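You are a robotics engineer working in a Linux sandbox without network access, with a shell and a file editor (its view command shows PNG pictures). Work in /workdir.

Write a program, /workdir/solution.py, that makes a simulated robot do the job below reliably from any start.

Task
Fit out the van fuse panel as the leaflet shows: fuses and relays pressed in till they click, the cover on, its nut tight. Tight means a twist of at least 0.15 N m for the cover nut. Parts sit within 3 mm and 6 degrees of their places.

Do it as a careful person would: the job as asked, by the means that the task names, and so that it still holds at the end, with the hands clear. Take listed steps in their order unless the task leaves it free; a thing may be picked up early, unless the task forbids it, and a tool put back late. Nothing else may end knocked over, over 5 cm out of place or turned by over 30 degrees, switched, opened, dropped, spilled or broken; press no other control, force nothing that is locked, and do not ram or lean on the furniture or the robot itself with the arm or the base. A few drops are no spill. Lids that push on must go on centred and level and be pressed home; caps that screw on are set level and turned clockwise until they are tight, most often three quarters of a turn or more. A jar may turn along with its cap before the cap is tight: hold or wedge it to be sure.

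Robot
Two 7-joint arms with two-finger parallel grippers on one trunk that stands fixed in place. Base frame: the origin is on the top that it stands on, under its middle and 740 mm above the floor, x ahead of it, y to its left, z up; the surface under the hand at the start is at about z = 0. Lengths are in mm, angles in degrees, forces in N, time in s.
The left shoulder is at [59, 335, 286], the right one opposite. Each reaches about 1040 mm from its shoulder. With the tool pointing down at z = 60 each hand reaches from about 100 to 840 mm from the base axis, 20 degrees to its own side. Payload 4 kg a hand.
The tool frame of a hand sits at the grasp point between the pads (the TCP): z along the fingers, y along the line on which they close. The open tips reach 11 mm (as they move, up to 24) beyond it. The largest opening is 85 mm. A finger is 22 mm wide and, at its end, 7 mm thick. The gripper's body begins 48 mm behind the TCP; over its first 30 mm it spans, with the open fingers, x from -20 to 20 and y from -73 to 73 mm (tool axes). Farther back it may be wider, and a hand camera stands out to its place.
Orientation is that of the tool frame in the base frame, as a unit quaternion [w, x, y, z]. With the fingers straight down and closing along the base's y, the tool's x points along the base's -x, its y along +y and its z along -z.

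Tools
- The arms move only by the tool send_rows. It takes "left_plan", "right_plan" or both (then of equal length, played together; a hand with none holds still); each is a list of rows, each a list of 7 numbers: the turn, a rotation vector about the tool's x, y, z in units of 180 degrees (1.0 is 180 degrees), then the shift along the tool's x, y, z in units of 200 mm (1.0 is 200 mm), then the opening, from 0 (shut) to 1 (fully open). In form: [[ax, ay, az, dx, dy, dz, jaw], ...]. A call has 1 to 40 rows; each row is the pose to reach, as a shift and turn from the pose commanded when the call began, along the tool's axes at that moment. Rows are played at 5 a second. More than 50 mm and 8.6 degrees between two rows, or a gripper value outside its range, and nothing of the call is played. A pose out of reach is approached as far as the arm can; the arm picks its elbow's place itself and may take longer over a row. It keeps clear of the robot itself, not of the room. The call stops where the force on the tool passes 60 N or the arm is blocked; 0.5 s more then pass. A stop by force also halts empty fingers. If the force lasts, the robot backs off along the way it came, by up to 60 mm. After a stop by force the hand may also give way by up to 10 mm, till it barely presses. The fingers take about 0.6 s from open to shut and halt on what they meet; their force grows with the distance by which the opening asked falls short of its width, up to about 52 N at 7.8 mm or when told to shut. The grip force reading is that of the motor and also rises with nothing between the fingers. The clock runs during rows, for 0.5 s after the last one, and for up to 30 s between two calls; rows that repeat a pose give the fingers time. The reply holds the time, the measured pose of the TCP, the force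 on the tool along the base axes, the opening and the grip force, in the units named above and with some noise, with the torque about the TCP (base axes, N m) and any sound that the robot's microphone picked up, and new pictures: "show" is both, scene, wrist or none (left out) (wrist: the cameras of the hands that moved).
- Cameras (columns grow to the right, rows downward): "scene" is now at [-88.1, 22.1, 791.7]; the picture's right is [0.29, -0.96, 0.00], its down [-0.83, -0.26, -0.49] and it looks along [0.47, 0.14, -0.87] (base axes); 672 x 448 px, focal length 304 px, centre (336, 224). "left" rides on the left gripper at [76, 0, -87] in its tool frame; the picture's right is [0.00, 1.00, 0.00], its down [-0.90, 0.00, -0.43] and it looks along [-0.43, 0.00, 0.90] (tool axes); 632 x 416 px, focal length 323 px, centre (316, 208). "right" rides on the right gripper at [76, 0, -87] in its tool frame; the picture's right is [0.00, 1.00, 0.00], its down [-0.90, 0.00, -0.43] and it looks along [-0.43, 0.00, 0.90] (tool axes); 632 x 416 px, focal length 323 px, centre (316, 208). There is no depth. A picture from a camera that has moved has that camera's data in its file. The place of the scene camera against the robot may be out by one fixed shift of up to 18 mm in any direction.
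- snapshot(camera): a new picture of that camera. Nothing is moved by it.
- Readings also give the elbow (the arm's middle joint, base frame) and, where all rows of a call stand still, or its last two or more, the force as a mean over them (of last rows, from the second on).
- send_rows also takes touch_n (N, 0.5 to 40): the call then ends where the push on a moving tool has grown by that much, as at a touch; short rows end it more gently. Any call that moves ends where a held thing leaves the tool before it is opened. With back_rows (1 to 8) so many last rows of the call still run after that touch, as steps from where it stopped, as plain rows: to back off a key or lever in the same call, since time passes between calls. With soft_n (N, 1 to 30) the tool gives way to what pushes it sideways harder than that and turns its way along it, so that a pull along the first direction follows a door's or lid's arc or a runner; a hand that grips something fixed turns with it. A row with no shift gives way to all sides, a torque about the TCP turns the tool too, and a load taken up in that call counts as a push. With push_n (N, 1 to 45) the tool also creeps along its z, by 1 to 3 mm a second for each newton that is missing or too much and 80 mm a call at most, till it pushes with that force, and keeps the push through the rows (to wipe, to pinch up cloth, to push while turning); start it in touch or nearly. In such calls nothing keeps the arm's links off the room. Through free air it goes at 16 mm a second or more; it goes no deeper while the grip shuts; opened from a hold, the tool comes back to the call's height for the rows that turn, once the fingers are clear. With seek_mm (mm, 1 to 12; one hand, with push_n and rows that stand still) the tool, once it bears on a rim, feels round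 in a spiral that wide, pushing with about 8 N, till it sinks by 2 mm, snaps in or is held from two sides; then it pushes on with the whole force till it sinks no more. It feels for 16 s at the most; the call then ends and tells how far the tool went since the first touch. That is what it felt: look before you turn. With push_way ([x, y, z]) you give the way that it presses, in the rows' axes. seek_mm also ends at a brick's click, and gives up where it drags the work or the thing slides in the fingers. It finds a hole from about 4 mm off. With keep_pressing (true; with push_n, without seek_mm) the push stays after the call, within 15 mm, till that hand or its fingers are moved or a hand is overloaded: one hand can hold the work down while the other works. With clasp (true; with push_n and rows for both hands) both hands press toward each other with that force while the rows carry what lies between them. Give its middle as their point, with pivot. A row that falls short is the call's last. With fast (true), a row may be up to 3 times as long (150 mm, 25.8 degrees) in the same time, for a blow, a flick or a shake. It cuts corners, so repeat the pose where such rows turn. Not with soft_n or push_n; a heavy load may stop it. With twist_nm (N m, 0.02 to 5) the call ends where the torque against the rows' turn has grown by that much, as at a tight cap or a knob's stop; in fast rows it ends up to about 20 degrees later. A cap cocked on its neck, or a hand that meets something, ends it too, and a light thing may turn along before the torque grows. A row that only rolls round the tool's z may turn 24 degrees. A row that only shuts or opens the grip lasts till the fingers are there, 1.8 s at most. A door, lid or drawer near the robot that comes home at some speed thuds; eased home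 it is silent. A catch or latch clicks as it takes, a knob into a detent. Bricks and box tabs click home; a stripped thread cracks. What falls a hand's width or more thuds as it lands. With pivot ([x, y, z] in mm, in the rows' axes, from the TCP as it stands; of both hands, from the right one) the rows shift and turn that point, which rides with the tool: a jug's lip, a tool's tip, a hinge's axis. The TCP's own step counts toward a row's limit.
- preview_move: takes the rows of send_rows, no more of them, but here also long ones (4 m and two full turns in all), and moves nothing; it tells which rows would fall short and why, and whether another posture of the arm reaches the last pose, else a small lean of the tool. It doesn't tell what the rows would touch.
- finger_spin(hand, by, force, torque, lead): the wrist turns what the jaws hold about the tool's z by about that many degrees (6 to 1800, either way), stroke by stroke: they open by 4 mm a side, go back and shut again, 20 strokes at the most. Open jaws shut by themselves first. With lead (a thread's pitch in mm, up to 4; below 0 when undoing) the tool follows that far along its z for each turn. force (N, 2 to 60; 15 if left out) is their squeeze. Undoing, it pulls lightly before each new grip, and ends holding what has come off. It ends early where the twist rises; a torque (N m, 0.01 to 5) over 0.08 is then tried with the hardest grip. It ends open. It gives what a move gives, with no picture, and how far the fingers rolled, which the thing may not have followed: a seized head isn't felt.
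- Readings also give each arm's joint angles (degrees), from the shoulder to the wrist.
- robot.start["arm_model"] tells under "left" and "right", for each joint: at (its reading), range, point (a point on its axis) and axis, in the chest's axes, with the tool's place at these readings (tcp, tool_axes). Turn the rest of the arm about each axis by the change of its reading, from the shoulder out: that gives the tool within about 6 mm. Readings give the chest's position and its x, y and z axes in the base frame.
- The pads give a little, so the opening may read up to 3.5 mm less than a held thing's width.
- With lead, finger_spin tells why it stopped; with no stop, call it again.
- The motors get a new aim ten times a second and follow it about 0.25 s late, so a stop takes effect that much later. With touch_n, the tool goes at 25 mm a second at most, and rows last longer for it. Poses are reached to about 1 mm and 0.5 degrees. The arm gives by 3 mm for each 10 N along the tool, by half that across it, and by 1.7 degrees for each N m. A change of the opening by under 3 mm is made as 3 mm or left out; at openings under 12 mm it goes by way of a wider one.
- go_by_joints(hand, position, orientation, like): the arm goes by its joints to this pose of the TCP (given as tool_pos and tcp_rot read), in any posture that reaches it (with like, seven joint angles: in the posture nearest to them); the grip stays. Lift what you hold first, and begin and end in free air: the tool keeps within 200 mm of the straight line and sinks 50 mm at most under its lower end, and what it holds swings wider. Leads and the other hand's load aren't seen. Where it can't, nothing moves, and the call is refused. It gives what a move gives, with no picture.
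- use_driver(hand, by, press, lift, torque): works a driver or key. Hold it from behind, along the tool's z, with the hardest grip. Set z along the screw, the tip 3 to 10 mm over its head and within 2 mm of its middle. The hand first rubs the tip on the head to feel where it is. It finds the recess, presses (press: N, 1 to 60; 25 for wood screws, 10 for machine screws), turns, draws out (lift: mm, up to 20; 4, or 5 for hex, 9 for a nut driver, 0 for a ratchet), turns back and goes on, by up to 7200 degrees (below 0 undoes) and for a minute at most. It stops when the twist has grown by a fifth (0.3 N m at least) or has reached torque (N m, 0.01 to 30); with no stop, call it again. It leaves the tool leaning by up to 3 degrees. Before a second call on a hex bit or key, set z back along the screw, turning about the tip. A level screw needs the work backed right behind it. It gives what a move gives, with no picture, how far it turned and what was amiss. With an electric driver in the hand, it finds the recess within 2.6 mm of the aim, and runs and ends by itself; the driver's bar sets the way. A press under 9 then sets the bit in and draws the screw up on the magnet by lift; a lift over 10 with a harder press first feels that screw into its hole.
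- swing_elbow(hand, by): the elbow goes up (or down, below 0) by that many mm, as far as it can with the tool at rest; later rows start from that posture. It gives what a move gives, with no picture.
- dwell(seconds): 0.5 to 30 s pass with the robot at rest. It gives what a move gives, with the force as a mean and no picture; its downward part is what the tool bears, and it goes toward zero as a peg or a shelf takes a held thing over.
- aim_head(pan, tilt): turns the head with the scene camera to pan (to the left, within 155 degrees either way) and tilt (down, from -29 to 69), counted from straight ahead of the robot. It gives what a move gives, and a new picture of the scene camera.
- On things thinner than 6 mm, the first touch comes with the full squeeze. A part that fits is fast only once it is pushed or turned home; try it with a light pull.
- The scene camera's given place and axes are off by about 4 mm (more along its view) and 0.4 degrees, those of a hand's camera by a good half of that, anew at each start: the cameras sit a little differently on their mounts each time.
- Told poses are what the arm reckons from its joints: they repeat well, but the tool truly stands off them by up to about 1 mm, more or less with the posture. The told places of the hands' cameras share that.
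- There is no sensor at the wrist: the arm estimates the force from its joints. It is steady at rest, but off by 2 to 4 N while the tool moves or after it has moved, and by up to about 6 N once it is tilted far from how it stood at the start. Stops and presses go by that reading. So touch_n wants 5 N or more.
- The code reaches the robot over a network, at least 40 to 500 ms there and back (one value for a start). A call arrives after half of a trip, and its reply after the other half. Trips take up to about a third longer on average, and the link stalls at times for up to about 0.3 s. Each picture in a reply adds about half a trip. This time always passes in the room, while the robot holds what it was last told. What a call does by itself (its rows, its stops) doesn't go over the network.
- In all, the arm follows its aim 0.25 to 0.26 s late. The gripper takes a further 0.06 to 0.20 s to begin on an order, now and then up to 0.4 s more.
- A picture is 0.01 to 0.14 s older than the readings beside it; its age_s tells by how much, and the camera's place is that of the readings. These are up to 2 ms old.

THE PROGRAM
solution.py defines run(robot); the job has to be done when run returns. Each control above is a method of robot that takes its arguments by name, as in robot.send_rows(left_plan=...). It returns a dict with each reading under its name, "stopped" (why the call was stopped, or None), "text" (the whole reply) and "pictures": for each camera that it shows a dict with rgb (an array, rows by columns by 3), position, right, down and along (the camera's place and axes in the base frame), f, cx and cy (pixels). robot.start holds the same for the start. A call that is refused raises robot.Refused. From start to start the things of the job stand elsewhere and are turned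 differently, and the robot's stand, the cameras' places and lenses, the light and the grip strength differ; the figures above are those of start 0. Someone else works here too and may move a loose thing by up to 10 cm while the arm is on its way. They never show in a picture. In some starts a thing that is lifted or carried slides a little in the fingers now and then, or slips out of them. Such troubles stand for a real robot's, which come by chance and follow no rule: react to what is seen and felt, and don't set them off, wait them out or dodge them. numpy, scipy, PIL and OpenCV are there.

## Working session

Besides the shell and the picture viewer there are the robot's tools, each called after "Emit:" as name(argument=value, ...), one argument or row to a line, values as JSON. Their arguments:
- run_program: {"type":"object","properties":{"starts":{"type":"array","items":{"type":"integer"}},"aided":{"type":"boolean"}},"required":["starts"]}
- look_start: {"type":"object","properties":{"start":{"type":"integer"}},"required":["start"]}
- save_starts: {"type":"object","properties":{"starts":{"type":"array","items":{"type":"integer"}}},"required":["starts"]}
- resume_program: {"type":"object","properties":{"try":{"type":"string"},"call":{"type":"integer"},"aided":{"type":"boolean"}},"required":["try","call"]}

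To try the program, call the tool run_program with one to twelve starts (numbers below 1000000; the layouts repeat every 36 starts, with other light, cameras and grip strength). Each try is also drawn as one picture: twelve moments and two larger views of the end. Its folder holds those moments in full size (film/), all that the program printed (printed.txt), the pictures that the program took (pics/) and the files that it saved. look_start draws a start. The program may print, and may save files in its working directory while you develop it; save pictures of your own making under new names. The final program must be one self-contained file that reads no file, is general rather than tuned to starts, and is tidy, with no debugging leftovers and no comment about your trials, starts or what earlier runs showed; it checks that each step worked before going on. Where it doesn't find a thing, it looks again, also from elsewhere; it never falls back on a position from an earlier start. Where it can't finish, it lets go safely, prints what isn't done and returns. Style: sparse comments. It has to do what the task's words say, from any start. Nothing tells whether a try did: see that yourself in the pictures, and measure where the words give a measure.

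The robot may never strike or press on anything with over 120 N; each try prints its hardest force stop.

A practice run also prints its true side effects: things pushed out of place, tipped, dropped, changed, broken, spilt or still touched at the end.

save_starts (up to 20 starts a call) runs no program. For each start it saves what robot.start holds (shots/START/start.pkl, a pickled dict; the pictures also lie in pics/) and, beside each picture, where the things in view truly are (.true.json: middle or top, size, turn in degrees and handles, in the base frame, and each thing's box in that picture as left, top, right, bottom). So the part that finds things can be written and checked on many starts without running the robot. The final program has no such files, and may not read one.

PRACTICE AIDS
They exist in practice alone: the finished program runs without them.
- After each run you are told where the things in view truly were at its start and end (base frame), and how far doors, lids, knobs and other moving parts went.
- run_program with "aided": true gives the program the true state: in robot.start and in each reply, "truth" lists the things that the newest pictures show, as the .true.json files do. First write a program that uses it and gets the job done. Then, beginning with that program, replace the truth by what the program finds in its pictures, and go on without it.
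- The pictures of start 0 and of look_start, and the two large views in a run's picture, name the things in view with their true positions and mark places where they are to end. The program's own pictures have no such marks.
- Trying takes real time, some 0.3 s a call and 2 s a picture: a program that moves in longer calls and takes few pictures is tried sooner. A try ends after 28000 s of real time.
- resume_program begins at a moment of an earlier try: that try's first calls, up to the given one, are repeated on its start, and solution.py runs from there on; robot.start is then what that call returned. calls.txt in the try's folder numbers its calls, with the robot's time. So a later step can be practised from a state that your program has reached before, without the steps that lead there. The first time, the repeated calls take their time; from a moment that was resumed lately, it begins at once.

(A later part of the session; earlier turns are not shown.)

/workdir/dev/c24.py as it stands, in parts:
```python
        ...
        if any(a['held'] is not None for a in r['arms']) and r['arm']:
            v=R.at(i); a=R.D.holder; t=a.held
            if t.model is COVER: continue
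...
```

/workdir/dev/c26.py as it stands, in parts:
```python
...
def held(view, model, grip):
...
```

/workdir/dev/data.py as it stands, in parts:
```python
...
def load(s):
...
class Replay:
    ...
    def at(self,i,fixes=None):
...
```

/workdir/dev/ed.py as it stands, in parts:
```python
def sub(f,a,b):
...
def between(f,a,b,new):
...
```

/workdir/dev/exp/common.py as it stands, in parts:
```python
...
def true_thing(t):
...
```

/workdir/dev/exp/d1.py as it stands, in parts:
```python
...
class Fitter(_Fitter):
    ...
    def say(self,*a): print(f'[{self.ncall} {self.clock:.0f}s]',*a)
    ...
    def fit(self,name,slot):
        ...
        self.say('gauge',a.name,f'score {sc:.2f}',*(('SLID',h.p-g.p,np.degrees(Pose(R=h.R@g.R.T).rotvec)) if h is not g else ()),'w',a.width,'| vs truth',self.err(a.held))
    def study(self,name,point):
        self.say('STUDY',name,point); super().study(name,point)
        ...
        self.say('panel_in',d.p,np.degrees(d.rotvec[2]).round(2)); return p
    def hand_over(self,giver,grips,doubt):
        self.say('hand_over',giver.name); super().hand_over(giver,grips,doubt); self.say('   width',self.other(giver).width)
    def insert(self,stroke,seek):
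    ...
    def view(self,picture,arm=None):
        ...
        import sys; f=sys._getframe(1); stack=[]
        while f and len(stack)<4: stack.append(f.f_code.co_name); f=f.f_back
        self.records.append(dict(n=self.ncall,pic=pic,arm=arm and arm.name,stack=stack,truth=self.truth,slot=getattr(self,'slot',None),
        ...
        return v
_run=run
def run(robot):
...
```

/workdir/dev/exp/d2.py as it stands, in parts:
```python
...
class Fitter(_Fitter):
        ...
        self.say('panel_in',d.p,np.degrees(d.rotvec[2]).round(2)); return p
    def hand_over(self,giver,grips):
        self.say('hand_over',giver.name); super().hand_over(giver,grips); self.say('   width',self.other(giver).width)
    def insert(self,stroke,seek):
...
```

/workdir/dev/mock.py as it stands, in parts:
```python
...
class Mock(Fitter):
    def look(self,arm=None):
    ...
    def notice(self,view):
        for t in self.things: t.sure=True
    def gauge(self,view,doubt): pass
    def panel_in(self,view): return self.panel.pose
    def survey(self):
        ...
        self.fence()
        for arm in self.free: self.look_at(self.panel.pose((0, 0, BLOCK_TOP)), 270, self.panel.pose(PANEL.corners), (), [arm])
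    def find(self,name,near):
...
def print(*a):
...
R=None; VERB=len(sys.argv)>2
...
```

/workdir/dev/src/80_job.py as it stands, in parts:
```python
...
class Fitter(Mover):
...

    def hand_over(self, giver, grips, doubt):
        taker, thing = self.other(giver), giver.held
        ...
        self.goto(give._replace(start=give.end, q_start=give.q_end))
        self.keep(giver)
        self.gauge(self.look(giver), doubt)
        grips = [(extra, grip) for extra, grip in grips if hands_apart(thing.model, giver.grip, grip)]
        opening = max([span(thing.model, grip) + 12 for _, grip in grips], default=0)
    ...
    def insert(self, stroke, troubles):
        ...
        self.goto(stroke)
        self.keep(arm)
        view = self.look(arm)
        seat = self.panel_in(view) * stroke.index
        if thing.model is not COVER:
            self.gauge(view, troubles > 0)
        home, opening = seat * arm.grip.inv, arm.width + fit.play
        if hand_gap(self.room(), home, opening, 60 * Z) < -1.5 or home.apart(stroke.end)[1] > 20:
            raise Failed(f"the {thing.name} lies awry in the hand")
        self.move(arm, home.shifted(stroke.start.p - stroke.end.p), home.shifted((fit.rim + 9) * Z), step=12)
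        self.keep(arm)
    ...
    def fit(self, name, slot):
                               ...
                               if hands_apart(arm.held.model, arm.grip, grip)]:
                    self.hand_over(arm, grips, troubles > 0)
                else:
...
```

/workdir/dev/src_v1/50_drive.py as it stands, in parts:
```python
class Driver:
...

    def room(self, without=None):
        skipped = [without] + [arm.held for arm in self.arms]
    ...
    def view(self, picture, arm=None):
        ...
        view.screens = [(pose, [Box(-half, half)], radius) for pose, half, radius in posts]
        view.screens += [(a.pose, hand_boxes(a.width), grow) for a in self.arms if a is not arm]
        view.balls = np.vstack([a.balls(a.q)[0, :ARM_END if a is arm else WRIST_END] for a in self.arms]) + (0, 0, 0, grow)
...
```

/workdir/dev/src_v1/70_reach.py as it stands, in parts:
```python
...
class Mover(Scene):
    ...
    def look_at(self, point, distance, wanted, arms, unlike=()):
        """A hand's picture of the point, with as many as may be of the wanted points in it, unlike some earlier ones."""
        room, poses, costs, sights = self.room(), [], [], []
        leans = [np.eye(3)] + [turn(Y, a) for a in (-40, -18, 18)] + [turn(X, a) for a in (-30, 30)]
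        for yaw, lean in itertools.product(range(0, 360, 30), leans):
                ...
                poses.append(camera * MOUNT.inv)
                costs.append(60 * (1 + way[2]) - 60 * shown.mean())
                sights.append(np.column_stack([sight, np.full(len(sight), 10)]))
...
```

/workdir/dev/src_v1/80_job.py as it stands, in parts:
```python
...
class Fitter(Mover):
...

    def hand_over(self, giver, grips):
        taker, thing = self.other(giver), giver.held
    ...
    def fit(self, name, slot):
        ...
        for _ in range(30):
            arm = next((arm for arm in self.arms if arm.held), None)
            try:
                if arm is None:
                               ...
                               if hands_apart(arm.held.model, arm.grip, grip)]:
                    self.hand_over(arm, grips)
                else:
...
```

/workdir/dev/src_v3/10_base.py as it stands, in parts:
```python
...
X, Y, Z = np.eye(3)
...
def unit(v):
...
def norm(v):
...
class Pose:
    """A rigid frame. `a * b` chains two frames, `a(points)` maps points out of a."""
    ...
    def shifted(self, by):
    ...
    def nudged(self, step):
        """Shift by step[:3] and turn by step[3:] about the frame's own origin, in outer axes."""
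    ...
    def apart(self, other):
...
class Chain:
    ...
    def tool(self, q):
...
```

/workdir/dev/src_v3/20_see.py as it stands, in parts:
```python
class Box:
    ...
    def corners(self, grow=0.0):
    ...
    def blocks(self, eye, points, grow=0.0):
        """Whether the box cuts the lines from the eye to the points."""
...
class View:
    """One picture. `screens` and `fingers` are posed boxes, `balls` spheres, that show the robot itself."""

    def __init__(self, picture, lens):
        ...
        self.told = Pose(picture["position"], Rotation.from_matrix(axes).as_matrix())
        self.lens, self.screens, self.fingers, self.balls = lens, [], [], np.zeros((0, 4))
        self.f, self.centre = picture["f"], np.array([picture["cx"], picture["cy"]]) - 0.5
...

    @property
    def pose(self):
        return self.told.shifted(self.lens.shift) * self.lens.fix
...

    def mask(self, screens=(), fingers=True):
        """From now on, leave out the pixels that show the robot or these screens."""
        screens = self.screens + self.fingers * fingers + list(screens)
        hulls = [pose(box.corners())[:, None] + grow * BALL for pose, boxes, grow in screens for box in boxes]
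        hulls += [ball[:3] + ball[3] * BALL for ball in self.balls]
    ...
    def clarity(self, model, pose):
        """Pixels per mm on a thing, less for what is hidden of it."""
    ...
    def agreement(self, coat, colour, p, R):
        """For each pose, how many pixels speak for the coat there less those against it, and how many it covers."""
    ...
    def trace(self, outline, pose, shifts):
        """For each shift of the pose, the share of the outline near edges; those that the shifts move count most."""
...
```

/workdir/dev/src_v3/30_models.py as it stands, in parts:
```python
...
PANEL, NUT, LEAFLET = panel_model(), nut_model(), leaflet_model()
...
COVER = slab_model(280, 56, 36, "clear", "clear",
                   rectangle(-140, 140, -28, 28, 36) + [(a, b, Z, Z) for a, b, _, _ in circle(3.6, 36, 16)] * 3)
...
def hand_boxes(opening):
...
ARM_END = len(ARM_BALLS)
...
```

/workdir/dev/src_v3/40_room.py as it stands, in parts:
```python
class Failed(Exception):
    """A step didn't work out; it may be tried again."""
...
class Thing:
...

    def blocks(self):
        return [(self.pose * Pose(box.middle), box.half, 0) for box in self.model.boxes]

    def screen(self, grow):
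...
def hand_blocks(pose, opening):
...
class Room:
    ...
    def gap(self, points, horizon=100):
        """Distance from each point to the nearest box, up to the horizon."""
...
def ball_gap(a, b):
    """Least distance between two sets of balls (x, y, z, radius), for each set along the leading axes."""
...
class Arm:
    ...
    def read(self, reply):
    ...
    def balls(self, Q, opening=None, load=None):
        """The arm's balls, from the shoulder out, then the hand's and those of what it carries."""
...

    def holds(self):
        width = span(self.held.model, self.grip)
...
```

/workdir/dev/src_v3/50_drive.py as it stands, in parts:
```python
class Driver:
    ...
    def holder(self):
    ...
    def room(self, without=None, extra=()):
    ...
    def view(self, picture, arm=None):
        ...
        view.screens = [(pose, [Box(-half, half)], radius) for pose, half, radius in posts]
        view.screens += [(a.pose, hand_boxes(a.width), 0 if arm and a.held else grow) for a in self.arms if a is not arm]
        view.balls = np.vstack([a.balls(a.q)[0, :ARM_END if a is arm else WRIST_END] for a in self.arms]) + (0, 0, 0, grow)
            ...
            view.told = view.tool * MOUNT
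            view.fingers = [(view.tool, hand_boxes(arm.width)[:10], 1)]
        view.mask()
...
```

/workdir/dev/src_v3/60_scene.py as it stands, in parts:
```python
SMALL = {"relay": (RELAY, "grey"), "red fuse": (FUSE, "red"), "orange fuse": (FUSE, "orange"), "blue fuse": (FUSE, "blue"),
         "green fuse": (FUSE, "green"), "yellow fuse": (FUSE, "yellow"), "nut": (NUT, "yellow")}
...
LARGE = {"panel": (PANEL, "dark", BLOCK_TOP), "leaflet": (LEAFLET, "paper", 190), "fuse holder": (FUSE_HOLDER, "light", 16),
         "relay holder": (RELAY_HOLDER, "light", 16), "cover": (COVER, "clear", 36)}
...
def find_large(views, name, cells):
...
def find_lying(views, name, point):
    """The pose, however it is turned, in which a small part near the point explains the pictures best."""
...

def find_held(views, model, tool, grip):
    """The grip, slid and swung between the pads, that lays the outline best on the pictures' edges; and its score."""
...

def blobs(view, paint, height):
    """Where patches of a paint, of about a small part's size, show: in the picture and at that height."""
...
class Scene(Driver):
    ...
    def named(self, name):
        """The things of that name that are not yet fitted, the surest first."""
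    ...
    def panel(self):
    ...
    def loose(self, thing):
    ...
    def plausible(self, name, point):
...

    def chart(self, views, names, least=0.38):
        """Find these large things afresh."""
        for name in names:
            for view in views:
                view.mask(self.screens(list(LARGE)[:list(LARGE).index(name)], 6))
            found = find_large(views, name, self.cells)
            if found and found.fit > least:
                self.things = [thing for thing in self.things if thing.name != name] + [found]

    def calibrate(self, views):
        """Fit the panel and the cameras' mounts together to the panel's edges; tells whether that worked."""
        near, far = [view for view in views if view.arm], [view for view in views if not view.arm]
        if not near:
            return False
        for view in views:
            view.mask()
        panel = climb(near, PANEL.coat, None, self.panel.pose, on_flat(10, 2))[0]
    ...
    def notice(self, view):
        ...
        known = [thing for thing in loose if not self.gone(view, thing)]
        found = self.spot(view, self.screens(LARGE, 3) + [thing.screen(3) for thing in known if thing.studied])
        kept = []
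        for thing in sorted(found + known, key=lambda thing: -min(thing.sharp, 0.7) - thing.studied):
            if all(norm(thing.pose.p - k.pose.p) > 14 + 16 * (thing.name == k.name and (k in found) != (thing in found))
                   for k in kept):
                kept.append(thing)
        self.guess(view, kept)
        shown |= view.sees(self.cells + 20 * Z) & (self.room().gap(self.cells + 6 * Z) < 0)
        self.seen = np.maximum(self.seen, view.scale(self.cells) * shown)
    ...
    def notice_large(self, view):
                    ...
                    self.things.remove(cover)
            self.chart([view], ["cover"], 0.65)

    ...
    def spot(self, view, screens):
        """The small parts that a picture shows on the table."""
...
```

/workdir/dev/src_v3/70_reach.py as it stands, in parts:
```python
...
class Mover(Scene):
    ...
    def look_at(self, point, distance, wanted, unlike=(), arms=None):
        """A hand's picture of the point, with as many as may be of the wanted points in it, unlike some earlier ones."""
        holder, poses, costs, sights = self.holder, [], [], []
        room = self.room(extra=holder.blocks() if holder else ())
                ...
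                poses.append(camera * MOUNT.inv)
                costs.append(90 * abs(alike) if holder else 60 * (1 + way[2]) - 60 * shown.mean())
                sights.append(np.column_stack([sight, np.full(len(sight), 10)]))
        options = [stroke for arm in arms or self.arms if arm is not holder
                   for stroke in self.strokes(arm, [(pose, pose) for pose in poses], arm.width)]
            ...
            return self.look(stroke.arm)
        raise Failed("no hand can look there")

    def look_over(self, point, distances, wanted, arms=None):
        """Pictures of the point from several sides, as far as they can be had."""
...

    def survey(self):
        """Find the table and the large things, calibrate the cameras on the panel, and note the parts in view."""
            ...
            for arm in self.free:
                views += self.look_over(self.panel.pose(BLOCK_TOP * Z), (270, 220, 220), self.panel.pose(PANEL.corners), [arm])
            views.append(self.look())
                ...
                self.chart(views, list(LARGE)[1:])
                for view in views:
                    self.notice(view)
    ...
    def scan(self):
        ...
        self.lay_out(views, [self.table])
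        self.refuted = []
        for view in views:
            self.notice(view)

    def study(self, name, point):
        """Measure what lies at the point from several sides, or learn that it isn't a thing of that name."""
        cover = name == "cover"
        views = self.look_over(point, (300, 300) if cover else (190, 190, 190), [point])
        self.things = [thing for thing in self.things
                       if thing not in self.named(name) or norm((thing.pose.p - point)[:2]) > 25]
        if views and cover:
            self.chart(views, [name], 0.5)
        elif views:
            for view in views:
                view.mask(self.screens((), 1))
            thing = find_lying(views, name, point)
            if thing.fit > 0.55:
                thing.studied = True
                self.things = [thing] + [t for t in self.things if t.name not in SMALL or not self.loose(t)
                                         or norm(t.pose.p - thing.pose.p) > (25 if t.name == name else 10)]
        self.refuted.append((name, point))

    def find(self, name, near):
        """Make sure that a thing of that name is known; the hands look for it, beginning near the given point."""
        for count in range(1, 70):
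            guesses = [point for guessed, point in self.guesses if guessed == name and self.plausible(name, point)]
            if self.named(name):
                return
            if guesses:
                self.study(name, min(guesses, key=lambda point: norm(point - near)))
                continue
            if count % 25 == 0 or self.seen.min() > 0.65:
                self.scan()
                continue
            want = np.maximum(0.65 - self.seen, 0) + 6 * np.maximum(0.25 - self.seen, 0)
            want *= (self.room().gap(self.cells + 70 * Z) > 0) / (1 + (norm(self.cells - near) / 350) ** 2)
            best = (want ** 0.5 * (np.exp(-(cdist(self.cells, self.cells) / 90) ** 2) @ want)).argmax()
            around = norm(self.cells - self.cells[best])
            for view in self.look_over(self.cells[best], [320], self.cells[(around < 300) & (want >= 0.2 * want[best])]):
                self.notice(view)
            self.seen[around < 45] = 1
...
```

```bash
cd /workdir/dev; cat > e.py <<'EOF'
from ed import *
between(60,"def find_held(","def blobs(",'''def find_held(view, model, grip):
    """The grip by which a thing lies in the hand: the one reckoned, unless the picture shows that it slid or swung."""
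    reckoned, closing, fits = view.tool * grip, view.tool.R[:, 1], []
    shifts = np.outer(np.linspace(-10, 10, 51), unit(np.cross(closing, reckoned.p - view.pose.p)))
    view.open[:] = 1
    for angle in (0, *range(4, 41, 2), *range(-4, -41, -2)):
        pose = reckoned.nudged(np.r_[0, 0, 0, np.radians(angle) * closing])
        scores = view.trace(model.outline, pose, shifts) - 0.012 * norm(shifts) - 0.003 * abs(angle) - 0.06 * bool(angle)
        fits.append((scores.max(), pose.shifted(shifts[scores.argmax()])))
    score, pose = max(fits, key=lambda fit: fit[0])
    return view.tool.inv * pose if score > 0.45 and max(pose.apart(reckoned)) > 2.2 else grip


''')
between(70,"    def gauge(self","",'''    def gauge(self, arm):
        """Check that the hand still holds its thing, and how; gives the picture."""
        view = self.look(arm)
        self.keep(arm)
        if arm.held.model is not COVER:
            arm.grip = find_held(view, arm.held.model, arm.grip)
            arm.held.pose = arm.pose * arm.grip
        return view

    @staticmethod
    def keep(arm):
        if not arm.holds():
            raise Failed(f"the {arm.held.name} has slipped")
''')
sub(80,"    def hand_over(self, giver, grips, doubt):","    def hand_over(self, giver, grips):")
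sub(80,"        self.keep(giver)\n        self.gauge(self.look(giver), doubt)\n","        self.gauge(giver)\n")
sub(80,"self.hand_over(arm, grips, troubles > 0)","self.hand_over(arm, grips)")
sub(80,'''        self.keep(arm)
        view = self.look(arm)
        seat = self.panel_in(view) * stroke.index
        if thing.model is not COVER:
            self.gauge(view, troubles > 0)
''','''        seat = self.panel_in(self.gauge(arm)) * stroke.index
''')
sub(80,"home.shifted((fit.rim + 9) * Z)","home.shifted((fit.rim + 13) * Z)")
sub(20,'''    def mask(self, screens=(), fingers=True):
        """From now on, leave out the pixels that show the robot or these screens."""
        screens = self.screens + self.fingers * fingers + list(screens)
''','''    def mask(self, screens=()):
        """From now on, leave out the pixels that show the robot or these screens."""
        screens = self.screens + list(screens)
''')
sub(20,'''"""One picture. `screens` and `fingers` are posed boxes, `balls` spheres, that show the robot itself."""''','''"""One picture. `screens` are posed boxes, `balls` spheres, that show the robot itself."""''')
sub(20,"self.lens, self.screens, self.fingers, self.balls = lens, [], [], np.zeros((0, 4))","self.lens, self.screens, self.balls = lens, [], np.zeros((0, 4))")
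sub(50,"view.fingers = [(view.tool, hand_boxes(arm.width)[:10], 1)]","view.screens.append((view.tool, hand_boxes(arm.width)[:10], 1))")
sub(50,"hand_boxes(a.width), 0 if arm and a.held else grow)","hand_boxes(a.width), grow)")
between(70,"        holder, poses, costs, sights = self.holder","        leans = ",'''        room, poses, costs, sights = self.room(), [], [], []
''')
sub(70,"costs.append(90 * abs(alike) if holder else 60 * (1 + way[2]) - 60 * shown.mean())","costs.append(60 * (1 + way[2]) - 60 * shown.mean())")
between(70,"        options = [stroke for arm in arms or self.arms if arm is not holder","        raise Failed(\"no hand can look there\")",'''        options = [stroke for arm in arms or self.arms for stroke in self.strokes(arm, list(zip(poses, poses)), arm.width)]
        for stroke in sorted(options, key=lambda s: s.cost + costs[s.index]):
            if ball_gap(stroke.arm.balls(stroke.q_start)[0, :ARM_END], sights[stroke.index]) > 0:
                self.goto(stroke, [sights[stroke.index]])
                return self.look(stroke.arm)
''')
EOF
python3 e.py; grep -n "\.blocks()\|self.holder\|extra" src/*.py | grep -v "extra, grip\|extra + \|0.4 \* extra"; python3 - <<'EOF'
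s=open('/workdir/dev/exp/d1.py').read()
i=s.index("    def gauge(self,view,doubt):"); j=s.index("    def study(")
s=s[:i]+'''    def gauge(self,a):
        g=a.grip; v=super().gauge(a); h=a.grip; t=a.held
        T=[x for x in self.truth if x['name']=={'relay':'plug-in relay','nut':'cover nut','cover':'fuse cover'}.get(t.name,t.name)]
        c=(a.pose*g)((t.model.corners.min(0)+t.model.corners.max(0))/2)
        d=T and min(((np.array(x['centre'])-c)@a.pose.R for x in T),key=norm)
        if h is not g or (T and norm(d)>2.2): self.say('gauge',a.name,*(('SLID',h.p-g.p,np.degrees(Pose(R=h.R@g.R.T).rotvec)) if h is not g else ()),'w',a.width,'| true shift',d,'down',-Z@a.pose.R)
        return v
'''+s[j:]
s=s.replace("def hand_over(self,giver,grips,doubt):","def hand_over(self,giver,grips):").replace("super().hand_over(giver,grips,doubt)","super().hand_over(giver,grips)").replace("len(stack)<4","len(stack)<6")
open('/workdir/dev/exp/d1.py','w').write(s)
open('/workdir/dev/exp/d1_nomain.py','w').write(s[:s.index('_run=run')])
s=open('/workdir/dev/mock.py').read()
s=s.replace("    def gauge(self,view,doubt): pass\n","    def gauge(self,arm): self.keep(arm); return self.look(arm)\n")
open('/workdir/dev/mock.py','w').write(s)
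EOF
python3 p.py 031_start7 'panel_in|width|done|insert' | grep -A12 'FIT green' | cut -c1-200;  python3 p.py 031_start14 'panel_in|width|done|insert' | grep -A8 'FIT yellow fuse -24' | cut -c1-200; python3 p.py 031_start14 'panel_in|width|done' | grep -A14 'FIT cover' | cut -c1-300;  python3 p.py 031_start28 'panel_in|width|done|park' | grep -A6 'FIT yellow fuse -24' | cut -c1-200
```

```text
src/50_drive.py:19:    def room(self, without=None, extra=()):
src/50_drive.py:21:        blocks = [block for thing in self.things if thing not in skipped for block in thing.blocks()]
src/50_drive.py:24:        return Room(TRUNK + feet + self.walls + blocks + list(extra), self.back, [foot[0].p[:2] for foot in feet])
src/80_job.py:336:            arm = self.holder
[60 174s] === FIT green fuse -48
[62 178s] grasp green fuse left cost 37 tilt 15 open 48 sharp 1.62 fit 0.78 up [1. 0. 0.] [776.99 161.75   4.45] d [-1.26 -0.15  0.  ] yaw -0.7
the green fuse wasn't where the fingers went; trying again
[71 196s] grasp green fuse left cost 37 tilt 15 open 48 sharp 1.61 fit 0.73 up [1. 0. 0.] [838.88 191.4    4.45] d [-1.16 -0.57  0.  ] yaw 0.9
[75 207s] hand_over left
[78 213s] gauge left score 0.74 w 33.6 | vs truth d [ 0.34 -1.72 -1.09] yaw -0.4
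[84 227s] park left
[87 236s] gauge right score 0.75 w 28.8 | vs truth d [-0.55 -0.3   0.22] yaw -0.1
[89 242s]    . send_rows right {'touch_n': 7} p [347.   55.4  72.4] F [2.9 2.1 0.8] w 28.8 | stopped in row 11 (right hand): touch
[90 245s]    . send_rows right {'push_n': 33} p [347.6  55.3  65.7] F [-5.6 -6.2 32.2] w 28.8 | heard: snap
[91 247s]    . send_rows right {'push_n': 3} p [347.5  55.3  65.7] F [ 0.7 -0.9  2.6] w 28.8 |
[94 253s] === FIT yellow fuse -24
[96 257s] STUDY yellow fuse [714.54 189.31   4.45]
[114 308s] === FIT yellow fuse -24
[114 308s] park right
[126 345s] grasp yellow fuse left cost 58 tilt 30 open 48 sharp 1.58 fit 0.95 up [1. 0. 0.] [302.19 391.62   4.45] d [-0.49  0.29  0.  ] yaw 0.0
the yellow fuse wasn't where the fingers went; trying again
[133 360s] park left
[140 376s] grasp yellow fuse right cost 48 tilt 15 open 48 sharp 1.55 fit 1.00 up [1. 0. 0.] [256.68 424.32   4.45] d [-0.04  1.32  0.  ] yaw 0.5
[144 386s] hand_over right
[146 393s] gauge right score 0.78 w 33.5 | vs truth d [  7.49   0.78 145.49] yaw -72.1
[155 412s] gauge left score 0.73 w 28.8 | vs truth d [0.22 0.31 0.02] yaw 0.2
[356 806s] === FIT cover 0
[358 810s] look_at [-80. -80.   0.]
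[363 820s] look_at [20. 40.  0.]
[371 834s] look_at [180. 220.   0.]
[371 834s] park left
[378 846s] look_at [  0. -40.   0.]
[378 846s] park right
[387 871s] look_at [ 120. -380.    0.]
[391 879s] look_at [180. 140.   0.]
[393 885s] look_at [680. -40.   0.]
[433 932s] BUMP right from [ 22.8  40.  -21.3  25.7   4.8  97.  109.5] to [ 22.36  40.99 -21.99  25.65   5.5   96.96 110.96] at [ 23.7  41.3 -20.9  22.8   5.4  99.4 110.5] (np.float64(10.932332758743355), np.fl
[437 936s] look_at [860. 240.   0.]
[441 942s] look_at [480.  40.   0.]
[441 942s] park right
[468 977s] grasp cover left cost 1 tilt 0 open 70 sharp 0.72 fit 0.85 up [0. 0. 1.] [453.05 187.65   0.  ] d [ 0.05 -0.35  0.  ] yaw 0.2
[80 204s] === FIT yellow fuse -24
[83 212s] grasp yellow fuse left cost 317 tilt 30 open 48 sharp 1.59 fit 0.83 up [1. 0. 0.] [  48.07 -249.13    4.45] d [0.29 1.19 0.  ] yaw -1.7
[87 223s] PUT_DOWN left
[98 247s] grasp yellow fuse right cost 31 tilt 0 open 48 sharp 1.63 fit 0.90 up [1. 0. 0.] [ 360.53 -161.38    4.45] d [-0.49 -0.77  0.  ] yaw -0.1
[102 256s] hand_over right
[104 263s] gauge right score 0.66 w 33.6 | vs truth d [ 1.86  2.93 -1.43] yaw -0.1
[110 275s] insert left
```

```bash
cd /workdir/dev; export OMP_NUM_THREADS=1 OPENBLAS_NUM_THREADS=1; python3 - <<'EOF'
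from ed import *
sub(50,"    def room(self, without=None, extra=()):","    def room(self, without=None):")
sub(50,"self.walls + blocks + list(extra), self.back","self.walls + blocks, self.back")
between(40,"    def blocks(self):\n        return hand_blocks(self.pose","    def holds(self)","")
between(50,"    @property\n    def holder(self)","    def room(self","")
sub(80,"            arm = self.holder\n","            arm = next((arm for arm in self.arms if arm.held), None)\n")
EOF
sed -i 's/R.D.holder/next(a for a in R.D.arms if a.held)/' c24.py
python3 p.py 031_start14 | grep -i cover | head -3 | cut -c1-150; cat > c27.py <<'EOF'
from data import *
R=Replay(sys.argv[1]); T=[true_thing(t) for t in load(R.s%36)[2] if t['name']=='fuse cover'][0]
R.at(12)
for i,r in enumerate(R.rec):
    v=R.at(i); D=R.D
    if any(a.held for a in D.arms) or not D.named('panel') or any(t.name=='cover' and t.fitted for t in D.things): continue
    v.mask(D.screens(list(LARGE)[:4],6)); cl=v.clarity(COVER,T.pose)
    f=find_large([v],'cover',D.cells)
    if cl>0.05 or (f and f.fit>0.4):
        vo,ar=v.agreement(COVER.coat,None,T.pose.p[None],T.pose.R[None])
        print(i,r['n'],r['arm'],r['stack'][1:3],f'clar {cl:.2f} true fit {vo[0]/max(ar[0],1):.2f}','known' if D.named('cover') else '', f and f'found {f.fit:.2f} sure {f.sure} d {norm(f.pose.p-T.pose.p):.0f}')
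EOF
python3 c27.py 031_start14
```

```text
[24 71s]        cover [452.09 190.51   0.  ] up [0. 0. 1.] sharp 0.64 fit 0.89 d [-0.91  2.51  0.  ] yaw 1.1
[356 806s] === FIT cover 0
[468 977s] grasp cover left cost 1 tilt 0 open 70 sharp 0.72 fit 0.85 up [0. 0. 1.] [453.05 187.65   0.  ] d [ 0.05 -0.35  0.  ] yaw 0.2
3 5 left ['look_at', 'look_at'] clar 0.63 true fit 0.80 known found 0.87 sure True d 1
5 9 left ['look_at', 'look_at'] clar 0.30 true fit 0.67 known found 0.00 sure False d 9
6 18 right ['look_at', 'look_at'] clar 0.63 true fit 0.85 known found 0.87 sure True d 5
8 23 right ['look_at', 'look_at'] clar 0.74 true fit 0.43 known found 0.53 sure False d 16
9 24 None ['survey', 'survey'] clar 0.09 true fit 0.46 known found 0.00 sure False d 579
10 39 left ['pick', 'fit'] clar 0.09 true fit 0.65 known found 0.00 sure False d 8
17 126 left ['pick', 'fit'] clar 0.06 true fit -0.07 known found 0.71 sure False d 427
38 363 right ['look_at', 'look_at'] clar 0.08 true fit -0.56  found 0.00 sure False d 229
40 378 right ['look_at', 'look_at'] clar 0.17 true fit 0.30  found 0.00 sure False d 39
43 393 left ['look_at', 'look_at'] clar 0.20 true fit 0.72  found 0.00 sure False d 6
45 466 left ['look_at', 'look_at'] clar 0.23 true fit 0.69  found 0.76 sure False d 9
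46 468 left ['pick', 'fit'] clar 0.72 true fit 0.79 known found 0.85 sure True d 0
```

```bash
cd /workdir/dev; export OMP_NUM_THREADS=1 OPENBLAS_NUM_THREADS=1; cat > e.py <<'EOF'
from ed import *
between(60,"    def chart(self","    def calibrate(",'''    def chart(self, views, names, least=0.38):
        """Find these large things afresh."""
        for name in names:
            for view in views:
                view.mask(self.screens(list(LARGE)[:list(LARGE).index(name)], 6))
            found = find_large(views, name, self.cells)
            if not found or found.fit < least:
                continue
            if name == "cover" and not found.sure:
                known = [norm(cover.pose.p - found.pose.p) for cover in self.named(name)]
                if found.fit < 0.65 or min(known, default=0) > 150:
                    self.guesses.append((name, found.pose.p))
                    continue
            self.things = [thing for thing in self.things if thing.name != name] + [found]

''')
sub(60,'''            self.chart([view], ["cover"], 0.65)''','''            self.chart([view], ["cover"], 0.55)''')
sub(60,'''        found = self.spot(view, self.screens(LARGE, 3) + [thing.screen(3) for thing in known if thing.studied])
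''','''        found = self.spot(view, self.screens(LARGE, 3) + [thing.screen(3) for thing in known if thing.studied])
        room = self.room()
        for thing in found:
            thing.sure &= room.gap(thing.pose(thing.model.corners)).min() > 8  # else it may lean on something
''')
sub(60,"(self.room().gap(self.cells + 6 * Z) < 0)","(room.gap(self.cells + 6 * Z) < 0)")
between(70,"    def look_over(self","    def survey(self",'''    def look_over(self, point, distances, wanted, earlier=(), arms=None):
        """Pictures of the point from several sides, as far as they can be had."""
        views = list(earlier)
        for distance in distances:
            try:
                views.append(self.look_at(point, distance, wanted, views, arms))
            except Failed:
                self.misses.append(self.attempt)
        return views

''')
sub(70,"self.panel.pose(PANEL.corners), [arm])","self.panel.pose(PANEL.corners), (), [arm])")
sub(70,"        self.refuted = []\n        for view in views:","        for view in views:")
between(70,"    def study(self","            want = np.maximum(0.65",'''    def study(self, name, point):
        """Measure what lies at the point, from several sides if need be, or learn that it isn't a thing of that name."""
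        def here(other, place):
            return other == name and norm((place - point)[:2]) < 35

        self.things = [thing for thing in self.things if thing.fitted or not here(thing.name, thing.pose.p)]
        self.guesses = [guess for guess in self.guesses if not here(*guess)]
        distance = 300 if name == "cover" else 190
        views = self.look_over(point, [distance], [point])
        for view in views:
            self.notice(view)
        found = [thing for thing in self.named(name) if here(name, thing.pose.p)]
        if not any(thing.sure for thing in found) and (found or any(here(*guess) for guess in self.guesses)):
            views = self.look_over(point, [distance] * 2, [point], views)
            self.things = [thing for thing in self.things if thing not in found]
            found = self.measure(views, name, point)
        for thing in found:
            thing.studied = True
        self.refuted.append((name, point))

    def find(self, name, near):
        """Make sure that a thing of that name is known; the search begins near the given point."""
        scans = []
        for count in range(70):
            guesses = [point for guessed, point in self.guesses if guessed == name and self.plausible(name, point)]
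            if self.named(name):
                return
            if guesses and (scans or count < 3):
                self.study(name, min(guesses, key=lambda point: norm(point - near)))
                continue
            if not scans or count > scans[-1] + 25 or self.seen.min() > 0.65:
                self.refuted *= not scans
                scans.append(count)
                self.scan()
                continue
''')
sub(60,"    def panel_in(self",'''    def measure(self, views, name, point):
        """Fit a thing of that name near the point to several pictures; gives it in a list, if it is there."""
        if name == "cover":
            self.chart(views, [name])
            return [cover for cover in self.named(name) if norm(cover.pose.p - point) < 150]
        for view in views:
            view.mask(self.screens((), 1))
        thing = find_lying(views, name, point)
        if thing.fit < 0.55:
            return []
        self.things = [thing] + [t for t in self.things if t.name not in SMALL or not self.loose(t)
                                 or norm(t.pose.p - thing.pose.p) > (25 if t.name == name else 10)]
        return [thing]

    def panel_in(self''')
EOF
python3 e.py; sed -i 's/self.refuted \*= not scans/self.refuted = [] if scans else self.refuted/' src/70_reach.py; timeout 200 python3 mock.py '[3]' | cut -c1-500; ./mk.sh d1
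```

```text
3 cpu 30s sim 417s calls 224 pics 25 exposed 0 deep (0,) p | yel p L53/t30/w14 m150 iR21/t0 p | gre R27/t0/w14 m150 iL19/t0 p | yel STUCK(hidden) | ora R22/t0/w14 m150 p iL21/t0 p | red R21/t0/w14 m150 p iL20/t0 p | blu p R31/t0/w14 m150 iL23/t0 p | rel L30/t0/w14 m150 iR19/t0 p | rel STUCK(hidden) | cov p L0/t0/w14 iL11/t0 | nut L21/t30/w14 iL7/t30 sweep150 p p
```

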